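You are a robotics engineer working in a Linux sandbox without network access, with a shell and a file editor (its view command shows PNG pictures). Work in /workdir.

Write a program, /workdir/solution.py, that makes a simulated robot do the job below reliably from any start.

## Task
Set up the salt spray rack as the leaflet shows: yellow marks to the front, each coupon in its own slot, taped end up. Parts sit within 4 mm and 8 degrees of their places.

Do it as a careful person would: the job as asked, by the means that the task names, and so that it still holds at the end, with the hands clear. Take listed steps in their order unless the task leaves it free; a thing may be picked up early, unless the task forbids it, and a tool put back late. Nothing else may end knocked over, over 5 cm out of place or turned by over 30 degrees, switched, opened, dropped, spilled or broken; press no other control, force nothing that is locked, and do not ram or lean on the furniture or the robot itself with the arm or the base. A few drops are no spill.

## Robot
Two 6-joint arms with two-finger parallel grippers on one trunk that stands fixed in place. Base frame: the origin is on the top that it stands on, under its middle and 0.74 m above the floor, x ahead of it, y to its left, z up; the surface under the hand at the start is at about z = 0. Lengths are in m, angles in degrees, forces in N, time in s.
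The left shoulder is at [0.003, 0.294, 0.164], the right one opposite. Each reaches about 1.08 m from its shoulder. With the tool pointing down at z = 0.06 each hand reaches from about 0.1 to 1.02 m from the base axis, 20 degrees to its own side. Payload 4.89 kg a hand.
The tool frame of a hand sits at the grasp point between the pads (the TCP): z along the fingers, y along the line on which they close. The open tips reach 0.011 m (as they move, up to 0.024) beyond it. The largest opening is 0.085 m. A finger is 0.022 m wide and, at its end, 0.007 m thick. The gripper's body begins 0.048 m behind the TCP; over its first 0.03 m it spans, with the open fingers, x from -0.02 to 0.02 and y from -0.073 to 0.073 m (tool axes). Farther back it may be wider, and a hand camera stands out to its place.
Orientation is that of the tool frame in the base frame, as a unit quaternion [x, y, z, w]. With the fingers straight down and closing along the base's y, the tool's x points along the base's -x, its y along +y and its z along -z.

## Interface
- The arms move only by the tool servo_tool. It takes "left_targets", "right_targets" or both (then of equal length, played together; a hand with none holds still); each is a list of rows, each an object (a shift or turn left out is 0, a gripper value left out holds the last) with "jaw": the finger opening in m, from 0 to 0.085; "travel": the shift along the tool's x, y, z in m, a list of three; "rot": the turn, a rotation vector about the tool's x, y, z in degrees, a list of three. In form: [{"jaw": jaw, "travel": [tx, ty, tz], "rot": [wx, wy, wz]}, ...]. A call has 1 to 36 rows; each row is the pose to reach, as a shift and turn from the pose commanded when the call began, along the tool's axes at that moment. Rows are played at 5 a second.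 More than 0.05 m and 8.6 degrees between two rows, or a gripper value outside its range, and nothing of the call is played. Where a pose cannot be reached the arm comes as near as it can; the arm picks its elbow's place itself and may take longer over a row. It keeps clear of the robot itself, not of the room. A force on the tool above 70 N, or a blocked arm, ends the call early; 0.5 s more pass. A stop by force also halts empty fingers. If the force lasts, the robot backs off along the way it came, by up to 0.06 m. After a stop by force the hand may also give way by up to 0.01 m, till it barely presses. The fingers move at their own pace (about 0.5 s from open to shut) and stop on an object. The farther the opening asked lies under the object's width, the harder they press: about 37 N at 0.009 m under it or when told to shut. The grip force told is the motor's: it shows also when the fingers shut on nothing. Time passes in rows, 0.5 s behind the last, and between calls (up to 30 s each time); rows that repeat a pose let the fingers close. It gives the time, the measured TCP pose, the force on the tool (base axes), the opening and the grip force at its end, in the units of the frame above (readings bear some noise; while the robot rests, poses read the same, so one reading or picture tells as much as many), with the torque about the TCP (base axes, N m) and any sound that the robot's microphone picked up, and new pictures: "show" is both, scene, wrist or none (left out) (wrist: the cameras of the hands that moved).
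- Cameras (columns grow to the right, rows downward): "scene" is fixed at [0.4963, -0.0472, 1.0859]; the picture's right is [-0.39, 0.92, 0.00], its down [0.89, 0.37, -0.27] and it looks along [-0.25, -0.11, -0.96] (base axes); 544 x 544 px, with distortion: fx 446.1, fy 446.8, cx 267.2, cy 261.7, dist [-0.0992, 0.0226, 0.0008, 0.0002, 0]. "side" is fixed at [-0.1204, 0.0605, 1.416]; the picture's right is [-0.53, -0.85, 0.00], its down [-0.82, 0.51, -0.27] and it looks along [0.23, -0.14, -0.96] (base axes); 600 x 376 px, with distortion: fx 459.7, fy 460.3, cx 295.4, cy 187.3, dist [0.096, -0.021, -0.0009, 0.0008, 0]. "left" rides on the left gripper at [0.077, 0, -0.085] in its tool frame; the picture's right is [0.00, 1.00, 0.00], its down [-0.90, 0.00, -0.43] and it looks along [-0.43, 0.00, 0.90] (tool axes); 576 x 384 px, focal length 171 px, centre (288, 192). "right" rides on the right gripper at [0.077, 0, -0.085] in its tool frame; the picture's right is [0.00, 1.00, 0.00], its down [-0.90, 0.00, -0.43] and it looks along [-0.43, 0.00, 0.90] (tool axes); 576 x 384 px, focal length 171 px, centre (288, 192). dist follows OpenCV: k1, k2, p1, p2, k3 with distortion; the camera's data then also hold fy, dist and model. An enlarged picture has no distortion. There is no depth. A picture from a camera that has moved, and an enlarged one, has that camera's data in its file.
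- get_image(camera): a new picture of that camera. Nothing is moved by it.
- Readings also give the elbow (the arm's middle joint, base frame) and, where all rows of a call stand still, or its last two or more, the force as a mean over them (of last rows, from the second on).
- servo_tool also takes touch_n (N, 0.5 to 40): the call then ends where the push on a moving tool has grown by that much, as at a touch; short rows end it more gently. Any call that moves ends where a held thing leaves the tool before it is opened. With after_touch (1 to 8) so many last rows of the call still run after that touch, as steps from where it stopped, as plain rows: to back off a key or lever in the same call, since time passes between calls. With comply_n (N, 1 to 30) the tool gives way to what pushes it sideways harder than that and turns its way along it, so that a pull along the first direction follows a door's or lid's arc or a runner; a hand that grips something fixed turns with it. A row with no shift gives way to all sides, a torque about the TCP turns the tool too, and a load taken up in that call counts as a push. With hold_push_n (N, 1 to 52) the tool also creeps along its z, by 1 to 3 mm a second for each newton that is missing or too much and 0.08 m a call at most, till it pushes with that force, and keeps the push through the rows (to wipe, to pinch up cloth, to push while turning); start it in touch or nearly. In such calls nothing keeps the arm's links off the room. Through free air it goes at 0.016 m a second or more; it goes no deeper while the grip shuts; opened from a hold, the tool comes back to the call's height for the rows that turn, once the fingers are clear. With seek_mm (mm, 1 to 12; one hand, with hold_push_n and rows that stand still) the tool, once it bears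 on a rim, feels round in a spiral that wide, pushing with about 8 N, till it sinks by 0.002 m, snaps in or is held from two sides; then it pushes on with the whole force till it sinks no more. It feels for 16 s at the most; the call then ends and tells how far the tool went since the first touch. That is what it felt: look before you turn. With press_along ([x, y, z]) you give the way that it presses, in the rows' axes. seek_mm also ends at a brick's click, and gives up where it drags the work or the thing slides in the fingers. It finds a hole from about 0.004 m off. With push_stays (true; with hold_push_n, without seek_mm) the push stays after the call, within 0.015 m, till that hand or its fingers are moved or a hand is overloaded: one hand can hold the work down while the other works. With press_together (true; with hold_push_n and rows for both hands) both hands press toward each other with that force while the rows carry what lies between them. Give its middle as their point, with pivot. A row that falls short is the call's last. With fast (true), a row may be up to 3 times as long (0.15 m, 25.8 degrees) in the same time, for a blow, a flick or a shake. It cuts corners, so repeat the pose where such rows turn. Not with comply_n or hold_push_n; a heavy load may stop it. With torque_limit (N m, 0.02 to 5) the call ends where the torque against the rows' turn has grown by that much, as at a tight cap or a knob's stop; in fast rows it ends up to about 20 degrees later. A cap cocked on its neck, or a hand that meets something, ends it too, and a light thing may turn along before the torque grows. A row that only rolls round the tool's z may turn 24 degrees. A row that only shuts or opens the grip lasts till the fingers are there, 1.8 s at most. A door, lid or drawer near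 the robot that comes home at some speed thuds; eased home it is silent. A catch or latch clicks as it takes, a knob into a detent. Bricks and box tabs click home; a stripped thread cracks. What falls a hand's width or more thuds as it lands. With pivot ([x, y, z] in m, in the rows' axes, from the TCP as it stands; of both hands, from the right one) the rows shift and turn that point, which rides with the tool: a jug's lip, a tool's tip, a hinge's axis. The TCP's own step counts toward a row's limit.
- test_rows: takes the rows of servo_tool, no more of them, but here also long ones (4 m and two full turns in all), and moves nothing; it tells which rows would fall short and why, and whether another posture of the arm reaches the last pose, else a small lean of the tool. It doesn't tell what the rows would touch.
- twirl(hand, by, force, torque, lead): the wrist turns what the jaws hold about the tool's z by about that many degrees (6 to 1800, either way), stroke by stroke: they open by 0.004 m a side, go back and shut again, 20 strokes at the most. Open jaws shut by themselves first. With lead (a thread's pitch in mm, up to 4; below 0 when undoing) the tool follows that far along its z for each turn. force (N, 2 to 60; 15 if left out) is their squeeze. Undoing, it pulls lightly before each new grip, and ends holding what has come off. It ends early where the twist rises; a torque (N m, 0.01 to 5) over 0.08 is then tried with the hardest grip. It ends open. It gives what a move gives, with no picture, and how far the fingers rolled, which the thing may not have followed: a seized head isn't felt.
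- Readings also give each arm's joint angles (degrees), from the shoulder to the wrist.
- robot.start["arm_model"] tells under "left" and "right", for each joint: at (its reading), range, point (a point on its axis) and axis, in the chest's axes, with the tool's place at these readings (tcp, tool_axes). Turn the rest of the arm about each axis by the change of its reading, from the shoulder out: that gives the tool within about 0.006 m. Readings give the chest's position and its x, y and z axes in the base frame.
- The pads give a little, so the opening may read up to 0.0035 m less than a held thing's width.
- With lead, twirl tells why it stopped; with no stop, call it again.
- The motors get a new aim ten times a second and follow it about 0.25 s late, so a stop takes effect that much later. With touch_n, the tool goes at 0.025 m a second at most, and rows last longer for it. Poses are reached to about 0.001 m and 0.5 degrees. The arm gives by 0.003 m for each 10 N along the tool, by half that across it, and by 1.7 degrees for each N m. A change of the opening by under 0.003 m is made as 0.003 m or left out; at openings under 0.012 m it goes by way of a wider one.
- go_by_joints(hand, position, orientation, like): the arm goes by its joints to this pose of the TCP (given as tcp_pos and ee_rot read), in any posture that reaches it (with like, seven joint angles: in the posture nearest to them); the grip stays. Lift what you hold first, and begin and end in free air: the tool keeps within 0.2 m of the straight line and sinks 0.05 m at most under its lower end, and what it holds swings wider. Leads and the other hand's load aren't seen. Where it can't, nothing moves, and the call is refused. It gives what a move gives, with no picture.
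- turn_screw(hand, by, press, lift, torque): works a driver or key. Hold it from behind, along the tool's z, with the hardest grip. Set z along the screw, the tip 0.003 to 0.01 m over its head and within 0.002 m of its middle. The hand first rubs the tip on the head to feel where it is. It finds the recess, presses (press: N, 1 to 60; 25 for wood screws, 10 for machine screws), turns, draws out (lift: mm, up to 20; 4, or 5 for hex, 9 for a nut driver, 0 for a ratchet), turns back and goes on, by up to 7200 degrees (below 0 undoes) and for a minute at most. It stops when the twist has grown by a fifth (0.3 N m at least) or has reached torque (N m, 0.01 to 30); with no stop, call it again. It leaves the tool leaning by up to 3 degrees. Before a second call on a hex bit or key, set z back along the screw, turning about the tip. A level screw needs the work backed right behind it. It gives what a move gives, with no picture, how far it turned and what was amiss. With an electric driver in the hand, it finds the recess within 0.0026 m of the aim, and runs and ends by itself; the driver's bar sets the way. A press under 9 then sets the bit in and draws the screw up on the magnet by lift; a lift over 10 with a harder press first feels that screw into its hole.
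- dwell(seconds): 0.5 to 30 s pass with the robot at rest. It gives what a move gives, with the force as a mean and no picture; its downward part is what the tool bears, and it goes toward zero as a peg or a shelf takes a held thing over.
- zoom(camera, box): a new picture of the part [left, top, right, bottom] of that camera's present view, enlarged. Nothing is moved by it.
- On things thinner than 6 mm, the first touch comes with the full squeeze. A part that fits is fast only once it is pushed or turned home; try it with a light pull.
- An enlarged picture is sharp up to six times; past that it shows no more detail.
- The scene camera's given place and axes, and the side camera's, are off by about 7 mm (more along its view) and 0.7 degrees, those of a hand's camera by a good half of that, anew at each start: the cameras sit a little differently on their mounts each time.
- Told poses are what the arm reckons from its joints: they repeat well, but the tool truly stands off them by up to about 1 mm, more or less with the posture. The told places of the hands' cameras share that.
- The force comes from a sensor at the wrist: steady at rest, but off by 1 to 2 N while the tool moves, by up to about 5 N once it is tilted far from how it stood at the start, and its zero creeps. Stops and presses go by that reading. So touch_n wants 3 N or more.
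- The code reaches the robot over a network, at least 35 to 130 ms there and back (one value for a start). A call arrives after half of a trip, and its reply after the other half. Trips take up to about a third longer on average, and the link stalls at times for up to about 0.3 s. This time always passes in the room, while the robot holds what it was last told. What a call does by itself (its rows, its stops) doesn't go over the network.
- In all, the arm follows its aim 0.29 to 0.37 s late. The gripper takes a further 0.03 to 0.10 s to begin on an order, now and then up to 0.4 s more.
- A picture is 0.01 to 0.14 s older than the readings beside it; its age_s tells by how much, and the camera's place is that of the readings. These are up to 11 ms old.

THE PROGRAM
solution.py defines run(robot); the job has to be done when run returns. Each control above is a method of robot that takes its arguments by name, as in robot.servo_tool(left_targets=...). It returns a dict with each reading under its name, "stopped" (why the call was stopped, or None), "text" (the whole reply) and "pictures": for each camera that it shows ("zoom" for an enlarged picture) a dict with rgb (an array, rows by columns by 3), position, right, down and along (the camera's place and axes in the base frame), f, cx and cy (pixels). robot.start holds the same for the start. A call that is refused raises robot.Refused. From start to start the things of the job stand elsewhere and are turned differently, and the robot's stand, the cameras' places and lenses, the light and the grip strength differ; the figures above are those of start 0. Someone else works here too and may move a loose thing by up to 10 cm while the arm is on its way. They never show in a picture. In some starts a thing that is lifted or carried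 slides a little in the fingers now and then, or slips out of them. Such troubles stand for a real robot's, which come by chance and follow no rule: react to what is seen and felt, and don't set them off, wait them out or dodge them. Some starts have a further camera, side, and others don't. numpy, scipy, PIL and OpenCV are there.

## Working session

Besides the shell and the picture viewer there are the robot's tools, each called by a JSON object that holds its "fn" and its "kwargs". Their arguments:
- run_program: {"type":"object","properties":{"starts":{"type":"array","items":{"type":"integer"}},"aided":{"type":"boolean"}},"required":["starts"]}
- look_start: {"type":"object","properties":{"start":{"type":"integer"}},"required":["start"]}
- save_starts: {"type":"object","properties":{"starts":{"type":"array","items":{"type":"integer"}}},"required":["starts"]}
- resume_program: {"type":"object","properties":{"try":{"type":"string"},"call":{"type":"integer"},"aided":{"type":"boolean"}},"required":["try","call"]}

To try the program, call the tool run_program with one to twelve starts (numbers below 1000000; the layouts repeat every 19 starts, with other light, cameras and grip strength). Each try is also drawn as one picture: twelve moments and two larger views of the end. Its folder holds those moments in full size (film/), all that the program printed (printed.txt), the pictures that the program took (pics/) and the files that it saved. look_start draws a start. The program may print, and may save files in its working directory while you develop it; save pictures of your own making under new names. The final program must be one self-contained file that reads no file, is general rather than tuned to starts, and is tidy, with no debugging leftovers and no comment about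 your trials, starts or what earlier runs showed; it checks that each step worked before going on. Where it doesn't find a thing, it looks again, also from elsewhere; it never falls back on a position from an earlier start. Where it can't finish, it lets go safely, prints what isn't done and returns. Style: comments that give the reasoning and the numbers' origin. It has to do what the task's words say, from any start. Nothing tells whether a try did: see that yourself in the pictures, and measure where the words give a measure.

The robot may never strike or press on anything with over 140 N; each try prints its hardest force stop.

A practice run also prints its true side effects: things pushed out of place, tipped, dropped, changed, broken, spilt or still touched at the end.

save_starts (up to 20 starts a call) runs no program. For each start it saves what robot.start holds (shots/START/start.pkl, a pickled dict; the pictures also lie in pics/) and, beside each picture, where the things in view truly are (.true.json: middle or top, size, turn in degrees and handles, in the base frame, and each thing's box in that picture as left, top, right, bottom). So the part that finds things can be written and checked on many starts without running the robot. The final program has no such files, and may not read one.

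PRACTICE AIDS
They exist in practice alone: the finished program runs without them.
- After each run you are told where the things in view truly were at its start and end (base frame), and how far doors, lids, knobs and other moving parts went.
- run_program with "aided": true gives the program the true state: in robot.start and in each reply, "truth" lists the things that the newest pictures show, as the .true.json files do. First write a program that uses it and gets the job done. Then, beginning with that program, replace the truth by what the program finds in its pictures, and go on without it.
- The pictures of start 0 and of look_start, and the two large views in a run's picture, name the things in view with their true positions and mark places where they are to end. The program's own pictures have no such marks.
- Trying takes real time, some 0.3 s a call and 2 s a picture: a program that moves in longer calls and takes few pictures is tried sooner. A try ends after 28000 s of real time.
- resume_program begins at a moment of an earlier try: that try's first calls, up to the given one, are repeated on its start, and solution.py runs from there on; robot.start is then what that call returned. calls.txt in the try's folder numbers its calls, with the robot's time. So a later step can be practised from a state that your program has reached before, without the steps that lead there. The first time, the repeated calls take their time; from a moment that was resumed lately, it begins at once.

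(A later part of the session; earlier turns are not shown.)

View /workdir/v/a.png

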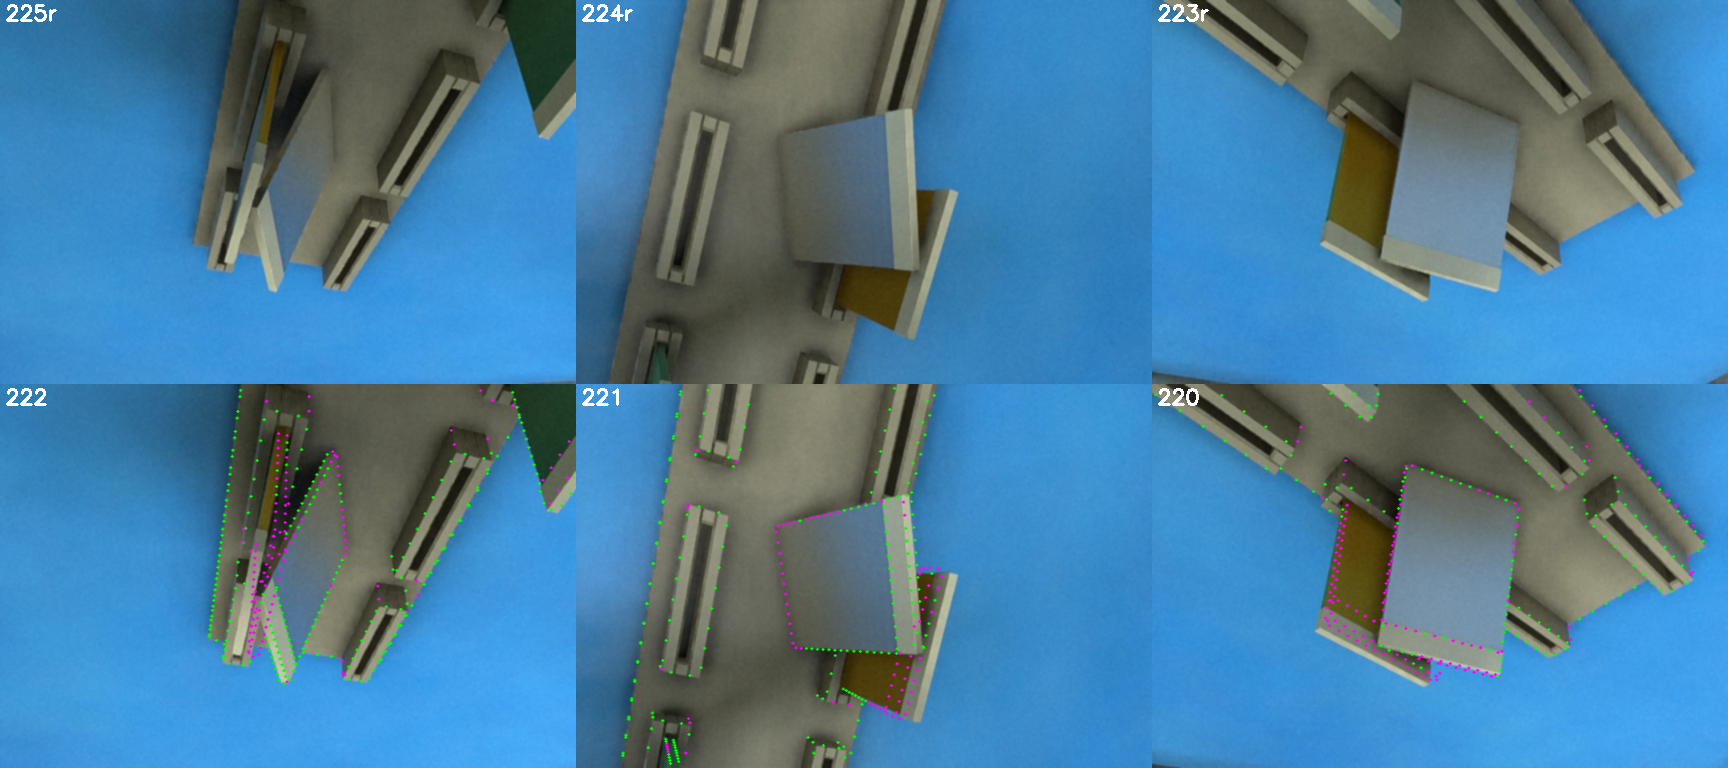

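```bash
cd /workdir && ls && wc -l src/*.py && cat mk.sh && cat src/80_planner.py
```

```text
E12r.pkl
aid1.py
an.sh
cal1.py
cal2.py
cal3.py
cal4.py
cal5.py
cal6.py
cal7.py
chk.py
chk2.py
chk3.py
chk4.py
col1.py
dbg1.py
dbg2.py
dbg3.py
dbg4.py
dev.py
devtail.py
drop.py
drops.pkl
ds.py
e1.py
e1fit.pkl
e2.py
e3.py
e4.py
e4b.py
e5.py
e6.py
ed.py
exp_common.py
f2.py
f3.py
f4.py
fake.py
fake2.py
fd.py
feas.py
fitdims.py
gd.py
gs.py
gs2.py
hb.pkl
hb.py
hb2.py
hb3.py
hb4.py
lay.py
lf.py
lf2.py
lf3.py
lf4.py
lg.sh
looks_tmp.py
mk.sh
mont.py
nr.py
nr2.py
o1.txt
o2.txt
o3.txt
paints.pkl
pf.py
pf2.py
pics
rb.pkl
rb.py
rb2.py
rb3.py
rp.py
runs
see.py
see2.py
shots
solution.py
src
src_old
src_v2
src_v3
src_v4
src_v5
start0
sv.py
t1.py
t10.py
t11.py
t12.py
t13.py
t14.py
t15.py
t16.py
t2.py
t3.py
t4.py
t5.py
t6.py
t7.py
t8.py
t9.pkl
t9.py
tab.py
tables.pkl
tb.py
v
vd.py
wb.py
why.py
why2.py
   103 src/10_geom.py
    82 src/20_kin.py
   141 src/30_solids.py
    46 src/33_paints.py
    83 src/35_looks.py
   179 src/40_parts.py
    80 src/50_arms.py
   168 src/55_plan.py
   256 src/60_views.py
   104 src/65_search.py
   222 src/70_scene.py
   245 src/75_body.py
   216 src/80_planner.py
   422 src/90_job.py
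  2347 total
#!/bin/bash
# mk.sh [extra files]: builds solution.py
cd /workdir && cat src/*.py "$@" > solution.py && python3 -c "import ast;ast.parse(open('solution.py').read())" && wc -l solution.py


# ------------------------------------------------------------------ choosing how to move a part
LIFT = 0.04  # parts and fingers are drawn out this far; the deepest seat is 27 mm
# Things must not be brushed. The guard only holds the hand back, which at worst leaves less of the pads on the part.
LEAST_ROOM = (0.0012, -0.008)
# How the hand may be turned for a push: each way round, and upright or leaning to any side.
PUSHING = np.array([turn("z", side) @ turn("y", lean) @ turn("z", roll - side) @ DOWN for roll in range(0, 360, 90)
                    for lean in (0, 25, 50) for side in (range(0, 360, 45) if lean else (0,))])
Move = namedtuple("Move", "cost thing hand grasp pick put place")


def way_out(T):
    """A part that stands is drawn out along its own axis, any other straight up."""
    return T[:3, 2] if T[2, 2] > 0.85 else UP


def glide(way):
    """Shifts along a straight way, set closest where it begins."""
    return np.array([pose(share * way) for share in (0, 0.2, 0.5, 1)])


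class Place:
    """A part is let in `depth` deep to the pose T, and comes to rest at `settled`.

    Both are in the frame of `holder`: a thing, the part in another place, or None for the robot's. A place
    without a holder is on the table; there the fingers may touch first, and the part drops by `depth` at most."""

    def __init__(self, kind, holder, T, depth=0.0, settled=None):
        self.kind, self.holder, self.depth, self.part = kind, holder, depth, None
        self.T, self.settled = T, T if settled is None else settled

    def under(self):
        return self.holder.part if isinstance(self.holder, Place) else self.holder

    def ready(self):
        return self.holder is None or (self.under() is not None and self.under().known)

    def filled(self):
        return self.part is not None and self.part.known

    def goal(self):
        return self.T if self.holder is None else self.under().T @ self.T

    def lowest(self):
        """The part's lowest pose in which the hand must have room."""
        return self.goal() if self.holder else shift(z=self.depth) @ self.goal()

    def home(self, height):
        """Whether a part that is stopped so high above T has passed the rim, and can be let go."""
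        return height < (0.4 * self.depth if self.holder else self.depth + 0.004)

    def rest(self):
        return self.goal() @ inv(self.T) @ self.settled

    def holder_pose(self):
        """A part that holds another has under a millimetre of play in its own place."""
        return self.holder.rest() if isinstance(self.holder, Place) else self.holder.T


class Planner:
    """Chooses hand and grasp for a part in the scene as it is now; `failed` counts tries that went wrong."""

    def __init__(self, body, thing, failed, swings=None):
        self.body, self.scene, self.thing, self.failed = body, body.scene, thing, failed
        self.solids, self.swings, self.memory = self.scene.obstacles(thing), swings or body.swings(), {}

    def rate(self, hand, tools, *legs):
        """What the lean of these tool poses and the lack of room on their paths cost; infinite where they cannot be.

        A leg is a path for each pose, the jaw opening on it and the solids to keep off."""
        ok, room = tools[:, 2, 2] < -0.25, np.full((len(tools), 2), FAR)  # the hand leans by 75 degrees at most
        for paths, jaw, solids in legs:
            if ok.any():
                space = Space(hand, jaw, solids, self.scene.table, self.swings[hand])
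                room[ok] = np.minimum(room[ok], space.room(paths[ok]))
                ok &= np.all(room > LEAST_ROOM, 1)
        return (np.where(ok, 2 * (1 + tools[:, 2, 2]), np.inf) + np.interp(room[:, 0], (0, 0.004, 0.012), (4, 0.7, 0))
                + np.interp(room[:, 1], (-0.008, 0, 0.008), (8, 0.7, 0)))

    def ways(self, hand, grasp, T):
        """The tool poses for a grasp of the part at T, one for each turn that leaves the part the same,
        with their postures and their costs."""
        key = hand, grasp, T.tobytes()
        if key not in self.memory:
            tools = T @ self.thing.kind.alike @ grasp.T
            cost = self.rate(hand, tools, (tools[:, None] @ glide(-LIFT * UP), grasp.width + PLAY, self.solids),
                             (glide(LIFT * way_out(T)) @ tools[:, None], grasp.width, self.solids))
            ok = np.isfinite(cost)
            self.memory[key] = tools[ok], solve_arm(hand, tools[ok]), cost[ok]
        return self.memory[key]

    def grasps(self, T):
        """The grasps for the part at T, cheapest first. Only what lies within 14 degrees of flat can be skimmed."""
        return sorted((g for g in self.thing.kind.grasps if not g.skim or abs(T[2, 1]) > 0.97), key=lambda g: g.cost)

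    def vacant(self, place):
        """Whether the part's way into a place is free of other parts."""
        G = place.goal()
        P, r = carried(glide(LIFT * way_out(G)) @ G, self.thing.kind.spheres)
        return clearance(self.scene.obstacles(self.thing, place.under(), *self.scene.things[:4]), P, r).min() > -0.001

    def move(self, T, place):
        """The cheapest way to take the part from the pose T to a place, or None."""
        best = None
        for grasp in self.grasps(T) if self.vacant(place) else ():
            if best and grasp.cost + 0.5 >= best.cost:
                break
            for hand in HANDS:
                picks, q1, cost1 = self.ways(hand, grasp, T)
                if not len(picks):
                    continue
                puts, q2, cost2 = self.ways(hand, grasp, place.lowest())
                if not len(puts):
                    continue
                cost = grasp.cost + 2 * self.failed[self.thing, hand, grasp] + 0.5 * self.failed[self.thing, hand]
                cost = cost + cost1 + 0.2 * norm((q1 - self.body.joints(hand)) * SWEEP)
                cost = cost[:, None] + cost2 + 0.5 * norm((q1[:, None] - q2) * SWEEP)
                i, j = np.unravel_index(cost.argmin(), cost.shape)
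                if not best or cost[i, j] < best.cost:
                    best = Move(cost[i, j], self.thing, hand, grasp, picks[i], puts[j], place)
        return best

    def spots(self, lies):
        """Places in the roomiest spots of the table, for the part turned in these ways."""
        scene, kind, X = self.scene, self.thing.kind, self.thing.middle()
        P = grid(scene.table + (0.12, -0.1, 0.1, -0.1), 0.02, 0.02)
        room = np.min([s.distance(P) for s in self.solids + grown(FIXED, 0.05)], 0)
        merit = np.where(room > kind.look.size + 0.015, np.minimum(room, 0.13) - 0.1 * norm(P - X), -np.inf)
        for _ in range(4):
            spot = P[merit.argmax()]
            if np.isinf(merit.max()):
                return
            merit[norm(P - spot) < 0.15] = -np.inf
            for T in lies:
                centred = shift(*-apply(T, kind.look.centre)[:2]) @ grounded(kind.look, T)
                for yaw in (0,) if kind.round and abs(T[2, 2]) > 0.99 else range(0, 360, 45):
                    yield Place(kind, None, flat(*spot[:2], yaw) @ centred, 0.008)

    def stops(self):
        """Places where the part can be put down and taken anew: holders of the stand, free spots of the table."""
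        scene, kind = self.scene, self.thing.kind
        if kind in COUPONS and scene.stand.known:
            for T in sorted(scene.vacant_holders(), key=lambda T: norm(T[:3, 3] - self.thing.middle())):
                yield Place(kind, scene.stand, inv(scene.stand.T) @ T, HOLDER_DEPTH)
        yield from self.spots(kind.rests)

    def direct(self, T, places):
        return cheapest(self.move(T, place) for place in places)

    def detour(self, places, later=None):
        """The move to a stop from which this planner, or a `later` one, gets the part on to one of the places."""
        found = []
        for stop in self.stops():
            first = self.move(self.thing.T, stop)
            onward = first and (later or self).direct(stop.goal(), places)
            if onward:
                found.append(first._replace(cost=first.cost + onward.cost))
            if len(found) == 6:
                break
        return cheapest(found)

    def extract(self, places):
        """A move that gets the part out into the open, if need be turned just as it lies; or None.

        That is of no use if it is the places that are hemmed in."""
        T = self.thing.T
        spots = self.spots([*self.thing.kind.rests, T]) if any(self.move(p.goal(), p) for p in places) else ()
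        return next(filter(None, (self.move(T, spot) for spot in spots)), None)

    def ease(self, T):
        """What the cheapest grasp of the part at T costs."""
        least = np.inf
        for grasp in self.grasps(T):
            if grasp.cost < least:
                least = min(least, *(grasp.cost + self.ways(hand, grasp, T)[2].min(initial=np.inf) for hand in HANDS))
        return least

    def push(self, heading, far):
        """The move of shut fingertips that pushes the part so far along the table, or None."""
        thing, (near, back, right, left) = self.thing, self.scene.table
        P = apply(thing.T, thing.look.rim)
        F = flat(*thing.middle()[:2], yaw_of(thing.T) + heading, P[:, 2].min())
        path = P + np.linspace(0, far, 10)[:, None, None] * F[:3, 0]
        room = clearance(self.solids + FIXED, path, 0)
        on_table = np.all((path[-1, :, :2] > (near, right)) & (path[-1, :, :2] < (back, left)))
        if not on_table or room.min() < np.clip(room[0] - 0.001, -0.002, 0.003):
            return None
        # The tips, 22 by 14 mm, come down 18 mm behind the part, and low enough not to tip it.
        x, y, z = apply(inv(F), P).T
        start = F @ shift(x[np.abs(y) < 0.02].min() - 0.018, 0, np.clip(0.4 * z.max(), 0.002, 0.008))
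        tools = np.array([start @ shift(z=np.abs(R[2, :2]) @ (0.011, 0.007)) @ R @ shift(z=-tip_reach(0))
                          for R in PUSHING])
        along, goal = glide((far + 0.008) * F[:3, 0]) @ tools[:, None], pose(far * F[:3, 0]) @ thing.T
        legs = ((tools[:, None] @ glide(-LIFT * UP), 0, self.solids + thing.solids()), (along, 0, self.solids),
                (along[:, -1:] @ glide(-LIFT * UP), 0, self.solids))
        costs = {hand: self.rate(hand, tools, *legs) for hand in HANDS}
        return cheapest(Move(cost, thing, hand, None, tools[i], along[i, -1], Place(thing.kind, None, goal))
                        for hand in HANDS for i, cost in enumerate(costs[hand]) if np.isfinite(cost))

    def shove(self):
        """A short push to where the part is much easier to grasp, or None.

        Pushed askew it may spin, and chance has a say so that a push that did not help is not repeated."""
        offers, now = [], self.ease(self.thing.T)
        for heading in range(0, 360, 30):
            for far in (0.03, 0.06, 0.09):
                move = self.push(heading, far)
                then = self.ease(move.place.T) if move else np.inf
                if then < now - 3:
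                    offers.append(move._replace(cost=move.cost + then + (heading % 90 > 0) + self.scene.rng.uniform()))
        return cheapest(offers)


def cheapest(moves):
    return min(filter(None, moves), key=lambda move: move.cost, default=None)
```

```bash
cd /workdir && cat src/90_job.py
```

```text
# ------------------------------------------------------------------ the job
# Forces (N) that count as a touch: well over the sensor's drift, and too little to harm a part.
TOUCH, SNAG = 7, 15
# Told to shut this far under a part's width, the jaws press with their full force.
SQUEEZE = 0.012
# Where a part that has met the rim of its seat is tried next (m, across its axis).
NUDGES = 0.0013 * np.array([(0, 0), (0, 0), (1, 0), (-1, 0), (0, 1), (0, -1), (1, 1), (-1, -1), (1, -1), (-1, 1)])
PATIENCE = 14  # tries without one more part in its place, before the job is given up


def leaflet_steps(base):
    """What the leaflet shows, step by step; left and right are as seen from the base's yellow front.

    Combs go in with their yellow marks to the front. Their slots lean back by 20 degrees,
    and a coupon tips 3 degrees farther in its slot."""
    pockets = [Place(COMB, base, shift(x, 0, PLATE_Z), 0.007) for x in (-POCKET_X, POCKET_X)]
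    sockets = [Place(COLLECTOR, base, shift(x, 0, PLATE_Z), 0.016) for x in (-SOCKET_X, SOCKET_X)]
    rows = [[Place(kind, pocket, shift(0, y - 0.0036, 0.006) @ turn("x", -20), 0.021,
                   shift(0, y - 0.004, 0.0055) @ turn("x", -23)) for kind, pocket in zip(COUPONS[i:], pockets)]
            for i, y in ((0, 0.03), (2, 0), (4, -0.03))]
    return [pockets, *rows, sockets, [Place(FUNNEL, socket, shift(z=0.048), 0.027) for socket in sockets]]


def square(X, reach):
    return X[0] - reach, X[0] + reach, X[1] - reach, X[1] + reach


class Job(Body):
    def __init__(self, robot):
        super().__init__(robot)
        self.steps = leaflet_steps(self.scene.base)
        self.places = [place for step in self.steps for place in step]
        self.failed, self.missed = Counter(), Counter()

    # -------------------------------------------------------------- knowing where things are
    def survey(self):
        """Finds the table and what stands on it, and with that how the two cameras truly sit."""
        scene = self.scene
        for hand in HANDS:
            self.line(hand, shift(z=max(0.4 - self.tool(hand)[2, 3], 0)) @ self.tool(hand), rest=2)
        views = [self.look(hand) for hand in HANDS]
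        for times in (2, 3):
            scene.table = table_extent(views)
            views = self.sweep(times, views)
            scene.table = table_extent(views)
            scene.take_stock(views)
            self.locks = None
        for thing in (scene.leaflet, scene.base, scene.stand):
            if not thing.known:
                raise Trouble(f"the {thing.name} is not in view")
        close = [view for hand in HANDS[::-1] for thing in (scene.base, scene.stand)
                 for view in self.around(thing.points(), 0.32, 2, [hand], subject=thing, margin=0.05)]
        calibrate(scene.known(), views + close, scene.hiding)
        for camera in self.cameras.values():
            camera.whiten(close, scene.base, scene.hiding(scene.base))
        scene.tell_ends(scene.base, close)
        scene.sort_coupons(close)

    def vouch(self):
        """A part that others still sit in is there, however little of it shows."""
        for place in self.places:
            if place.filled() and place.under() in self.scene.parts:
                place.under().known = True

    def review(self, views, X):
        self.scene.review(views, X)
        self.vouch()

    def hints(self, thing):
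        """Poses that a lost thing is likely to be in: where it was, or in a seat made for it."""
        hints = [thing.T] if thing.T is not None else []
        hints += [p.rest() for p in self.places if p.kind is thing.kind and p.ready() and not p.filled()]
        return hints + (self.scene.vacant_holders() if thing.kind in COUPONS and self.scene.stand.known else [])

    def search(self, thing):
        """Looks for a lost thing round where it was, then all over the table; tells whether it was found."""
        scene, was, wrong = self.scene, thing.T, []

        def found(views, area):
            for _ in range(3):
                if not scene.find(thing, views, area, self.hints(thing), True, not_at=wrong):
                    break
                wrong.append(thing.middle())
                if self.inspect(thing):
                    return True
                thing.T = was
            return False

        if was is not None:
            X = thing.middle()
            views = self.around(patch(X, 0.13), 0.34, 3, slopes=(55, 68, 80))
            self.review(views, X)
            if found(views, square(X, 0.22)):
                return True
        return found(self.sweep(), scene.table)

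    def inspect(self, thing):
        """Settles from close by how a thing lies that has been seen roughly; tells whether it is there."""
        scene, X = self.scene, thing.middle()
        views = self.around(thing.points(), 0.17 + 1.2 * thing.look.size, 3, subject=thing, margin=0.035)
        if not views:  # it is checked when the hand comes for it
            return True
        self.review(views, X)
        thing.known = False
        if scene.find(thing, views, square(X, 0.04), self.hints(thing), True):
            scene.tell_ends(thing, views)
            thing.known = scene.refit(thing, views, ANYHOW)
        self.judge(thing, views)
        return thing.known

    def judge(self, thing, views):
        """Notes which of its places a part that has just been measured is in; tells whether it is in one."""
        for place in self.places:
            if place.part is thing:
                place.part = None
        for place in [p for p in self.places if p.kind is thing.kind and thing.known and p.ready()]:
            if within(thing.kind, thing.T, place.rest(), 0.015, 15):
                self.scene.confirm(place.under(), place.holder_pose(), views)
                # Stricter than the task's 4 mm and 8 degrees, for a comb with one end on its pocket's rim
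                # is only 3.5 mm high and 4 degrees off.
                D = thing.middle() - apply(place.rest(), thing.look.centre)
                if D[2] < 0.0025 and within(thing.kind, thing.T, place.rest(), 0.004, 3.5 if thing.kind is COMB else 6):
                    place.part = thing
                    self.scene.put(thing, place.rest())
                    return True
        return False

    def refit_base(self, views):
        """Measures the base anew, and takes the parts in it along; tells whether it is there."""
        base = self.scene.base
        base.known = self.scene.refit(base, views)
        for place in self.places:
            if place.filled() and place.ready():
                self.scene.put(place.part, place.rest())
        return base.known

    def see_load(self, place=None, witnessed=False):
        """Measures how the held part sits now; returns its hand's view, which also shows the place.

        If `witnessed`, the other hand looks on. Its view is laid on the holder, so that it tells how part and
        holder stand to each other."""
        grip = self.grip
        hand, thing = grip.hand, grip.thing
        if self.jaw(hand) < grip.width - SQUEEZE / 2:
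            self.lose()
            raise Trouble(f"the {thing.name} has slipped out")
        points = np.vstack([thing.points(), patch(place.goal()[:3, 3], 0.04)]) if place else thing.points()
        views = [self.look(hand, points, 0.02)]
        if witnessed:
            views.append(self.look(other(hand), points, 0.04))
            masked = copy(views[1])
            masked.robot = masked.robot + thing.solids()
            self.scene.anchor(masked, place.under())
            views[1].told = masked.told
        T = self.scene.refit_held(thing, self.tool(hand), views)
        if T is None:
            raise Trouble(f"the {thing.name} is not seen between the fingers")
        thing.T, grip.T = T, inv(T) @ self.tool(hand)
        grip.plain = self.scene.exposed(thing, T, views)
        views[0].robot += thing.solids()
        return views[0]

    def post_witness(self):
        """Brings the free hand to where it sees the held part from the side; tells whether there is such a place."""
        thing, hands = self.grip.thing, [other(self.grip.hand)]
        return any(self.around(thing.points(), far, 1, hands, (25, 38, 52), thing) for far in (0.3, 0.42, 0.55))

    # -------------------------------------------------------------- moving a part
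    def stand_off(self, hand, T, jaw):
        """The pose straight behind T that has the tips clear of loose things, as far as there is room."""
        poses = np.array([T @ shift(z=-d) for d in np.arange(0, 0.101, 0.01)])
        paths = [(T, behind) for behind in poses]
        room = (Space(hand, jaw, self.scene.obstacles(), self.scene.table).room(paths) + (0, 0.004)).min(1)
        for i in range(1, len(poses)):
            if room[i] < min(room[0] - 0.002, 0.001) or room[i] < -0.5:
                return poses[i - 1]
            if i * 0.01 >= LIFT and apply(poses[i], (0, 0, tip_reach(jaw)))[2] > OVER_LOOSE:
                break
        return poses[i]

    def withdraw(self, hand):
        T = self.stand_off(hand, self.tool(hand), self.jaw(hand))
        self.park(other(hand), self.parks(hand, [T]))
        self.line(hand, T, 0.015, rest=2)

    def pick(self, move):
        """Takes a part up; tells False, with nothing touched, if it does not lie quite as planned for."""
        scene, thing, hand, grasp = self.scene, move.thing, move.hand, move.grasp
        jaw, planned = min(grasp.width + PLAY, OPEN), thing.T
        hover = self.stand_off(hand, move.pick, jaw)
        self.set_jaw(hand, jaw)
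        if not self.travel(hand, hover, [move.pick, move.put, self.stand_off(hand, move.put, jaw)]):
            raise Trouble(f"there is no way to the {thing.name}")
        known = scene.known()
        self.review([self.look(hand)], thing.middle())
        views = [self.look(hand, thing.points())]
        thing.known = scene.refit(thing, views)
        if thing.known:
            scene.tell_ends(thing, views)
        if scene.known() != known or not within(thing.kind, thing.T, planned, 0.004, 5):
            return False

        def aim():
            return min(thing.T @ thing.kind.alike @ grasp.T, key=lambda T: gap(T, move.pick)[1])

        self.settle(hand, aim() @ inv(move.pick) @ hover)
        if self.line(hand, aim(), 0.005, touch=TOUCH):
            thing.known = False
            raise Trouble(f"the fingers met something on their way to the {thing.name}")
        self.settle(hand, aim())
        thing.known = scene.refit(thing, views + [self.look(hand, thing.points())], AT_REST)
        if not thing.known:
            raise Trouble(f"the {thing.name} is not between the fingers")
        if grasp.skim and self.line(hand, shift(z=-0.007) @ self.tool(hand), 0.001, touch=TOUCH):
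            # The tips swing forward as they shut; they are to end just on the surface.
            advance = (tip_reach(grasp.width) - tip_reach(jaw)) * -self.tool(hand)[2, 2]
            self.line(hand, shift(z=0.8 * advance) @ self.tool(hand))
        self.set_jaw(hand, grasp.width - SQUEEZE)
        # The jaws centre the part between them.
        T = inv(thing.T) @ self.tool(hand)
        self.grip = Grip(hand, thing, grasp.width, T @ shift(y=(inv(self.tool(hand)) @ aim())[1, 3]))
        thing.known = False
        if abs(self.jaw(hand) - grasp.width) > 0.005:
            self.lose()
            raise Trouble(f"the jaws did not shut on the {thing.name} as they should")
        if self.line(hand, pose(LIFT * way_out(thing.T)) @ self.tool(hand), 0.005, rest=2, touch=SNAG):
            raise Trouble(f"the {thing.name} is caught on something")
        self.see_load()
        return True

    def put(self, place):
        """Takes the held part to a place, lets it in and sees how it has come to rest."""
        scene, grip = self.scene, self.grip
        hand, thing = grip.hand, grip.thing
        tools, Q, cost = Planner(self, thing, self.failed).ways(hand, grip, place.lowest())
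        if not len(tools):
            raise Trouble(f"the {thing.name} does not fit in as it is held")
        chosen = tools[np.argmin(cost + 0.5 * norm((Q - self.joints(hand)) * SWEEP))]
        spin = inv(place.lowest()) @ chosen @ inv(grip.T)

        def at(height, nudge=(0, 0)):
            return pose(height * way_out(place.goal())) @ place.goal() @ shift(*nudge) @ spin @ grip.T

        def height():
            return (thing.T[:3, 3] - place.goal()[:3, 3]) @ way_out(place.goal())

        def check_holder():
            if place.holder:
                place.under().known = scene.confirm(place.under(), place.holder_pose(), views[-2:])
                self.vouch()
            if not place.ready():
                raise Trouble(f"the {place.under().name} is not where it was")

        if not self.travel(hand, at(LIFT), [chosen]):
            raise Trouble(f"there is no way to carry the {thing.name}")
        views = [self.see_load(place), self.look(hand)]
        views[1].robot += thing.solids()
        self.review(views[1:], place.goal()[:3, 3])
        if place in self.places and not self.refit_base(views) or not place.ready():
            raise Trouble("the rack is not as it was")
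        check_holder()
        witnessed = False
        for i, nudge in enumerate(NUDGES):
            if place.holder and not witnessed and (i == 1 or i == 0 and not grip.plain):
                witnessed = self.post_witness()
                self.see_load(place, witnessed)
            self.settle(hand, at(place.depth + 0.008))
            views.append(self.see_load(place, witnessed))
            check_holder()
            self.settle(hand, at(place.depth + 0.004, nudge))
            # The arm gives by 2 mm before the touch is felt, and the part may have slid up a little.
            touched = self.line(hand, at(-0.007, nudge), 0.002, touch=TOUCH)
            if not (touched and place.home(height())):
                self.see_load(place, witnessed)
            if touched and place.home(height()):
                break
            self.line(hand, pose((place.depth + 0.008 - height()) * way_out(place.goal())) @ self.tool(hand), 0.008)
        else:
            if place.holder:
                place.under().known = False
            raise Trouble(f"the {thing.name} does not go in")
        self.grip = None
        scene.put(thing, place.rest())
        self.set_jaw(hand, grip.width + PLAY)
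        self.withdraw(hand)
        views = [self.look(hand, thing.points(), 0.03)]
        seen = scene.refit(thing, views, ANYHOW)
        scene.tell_ends(thing, views)
        if not (seen and self.judge(thing, views)):
            self.inspect(thing)

    def dislodge(self, thing):
        """Pushes a part that no grasp fits out of its tight spot, if it can; it is then to be looked for anew."""
        move = self.inspect(thing) and Planner(self, thing, self.failed).shove()
        thing.known = False
        if not move:
            return
        hand = move.hand
        self.set_jaw(hand, 0)
        if not self.travel(hand, self.stand_off(hand, move.pick, 0), [move.pick, move.put]):
            raise Trouble(f"there is no way to the {thing.name}")
        if not self.line(hand, move.pick, 0.005, touch=TOUCH):
            self.line(hand, move.put, 0.005, touch=TOUCH)
            self.line(hand, pose(0.008 * unit(move.pick[:3, 3] - move.put[:3, 3])) @ self.tool(hand), 0.005)
            thing.T = move.place.T
        self.withdraw(hand)

    def put_aside(self):
        """Puts the held part down at the first stop that suits the grip."""
        self.see_load()
        planner = Planner(self, self.grip.thing, self.failed)
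        for stop in [*planner.stops(), *planner.spots([planner.thing.T])]:
            if planner.vacant(stop) and len(planner.ways(self.grip.hand, self.grip, stop.lowest())[0]):
                return self.put(stop)
        raise Trouble("there is nowhere to put it")

    def recover(self):
        """Frees the hand after trouble. A part that cannot be put aside is lowered till it touches."""
        hand = self.busy
        if self.scene.table is None:  # nothing has been touched yet
            return
        if self.grip:
            with suppress(Trouble):
                self.put_aside()
        if self.grip:
            with suppress(Trouble):
                self.line(hand, shift(z=0.015 - self.tool(hand)[2, 3]) @ self.tool(hand), 0.005, touch=TOUCH)
            self.lose()
        self.withdraw(hand)
        self.call("dwell", seconds=2)  # what has fallen comes to rest

    # -------------------------------------------------------------- the steps
    def waiting(self, places):
        """The loose parts that could go into these places now, each with those that are for its kind."""
        pairs = [(thing, [p for p in places if p.kind is thing.kind and p.ready() and not p.filled()])
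                 for thing in self.scene.known(*(p.part for p in self.places))]
        return [(thing, own) for thing, own in pairs if own]

    def rescue(self, move):
        """The move that first brings nearer a part which this move would cut off by barring a shoulder, or None."""
        now, then = self.swings(), self.swings(move)
        if all(then[hand][0] <= now[hand][0] + 2 and then[hand][1] >= now[hand][1] - 2 for hand in HANDS):
            return None
        for thing, own in self.waiting(self.places):
            later = Planner(self, thing, self.failed, then)
            if thing is not move.thing and not (later.direct(thing.T, own) or later.detour(own)):
                first = Planner(self, thing, self.failed).detour(own, later)
                if first:
                    return first
        return None

    def advance(self, places):
        """Makes the easiest move that brings a part to one of the places, or nearer to it."""
        jobs = [(Planner(self, thing, self.failed), own) for thing, own in self.waiting(places)]
        move = (cheapest(planner.direct(planner.thing.T, own) for planner, own in jobs)
                or cheapest(planner.detour(own) for planner, own in jobs)
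                or cheapest(planner.extract(own) for planner, own in jobs))
        if not move:
            # What this step needs may be missing, misjudged or hemmed in.
            self.missed.clear()
            for planner, _ in jobs:
                self.dislodge(planner.thing)
            raise Trouble(f"there is no {places[0].kind.name} that can be taken")
        move = self.rescue(move) or move
        tried = (move.thing, move.hand), (move.thing, move.hand, move.grasp)
        self.failed.update(tried)
        if self.pick(move):
            self.put(move.place)
        else:
            self.failed.subtract(dict.fromkeys(tried, 0.8))

    def check(self):
        """Looks the finished rack over from all sides; a part that is in doubt counts as lost."""
        scene = self.scene
        views = self.around(np.vstack([p.part.points() for p in self.places]), 0.36, 4, subject=scene.base)
        self.refit_base(views)
        for thing in scene.parts:
            match = scene.match(thing, thing.T, views, ANYHOW)
            thing.known = match.score >= LIKELY and within(thing.kind, match.T, thing.T, 0.004, 7)
        self.vouch()
        return all(place.filled() for place in self.places)

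    def work(self):
        """Does one more piece of the job; tells whether all of it is done."""
        if self.scene.stand.kind is FULL_STAND:
            self.survey()
        for thing in self.scene.things:
            if not thing.known and self.missed[thing] < 2 and not self.search(thing):
                self.missed[thing] += 1
        for step in self.steps:
            places = [place for place in step if not place.filled()]
            if places:
                self.advance(places)
                return False
        return self.check()

    def run(self):
        done, shaken, most, patience = False, False, 0, PATIENCE
        while not done and patience:
            try:
                if shaken:
                    shaken = False
                    self.recover()
                done = self.work()
            except Trouble as trouble:
                print(f"Trouble: {trouble}.")
                shaken = True
            filled = sum(place.filled() for place in self.places)
            most, patience = max(most, filled), PATIENCE if filled > most else patience - 1
        if self.scene.table is not None:
            with suppress(Trouble):
                if shaken:
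                    self.recover()
                self.park(self.busy, self.parks(other(self.busy), [self.tool(other(self.busy))]))
        missing = [place.kind.name for place in self.places if not place.filled()]
        print(f"Not in place: {', '.join(missing)}." if missing else "The rack is set up.")


def run(robot):
    Job(robot).run()
```

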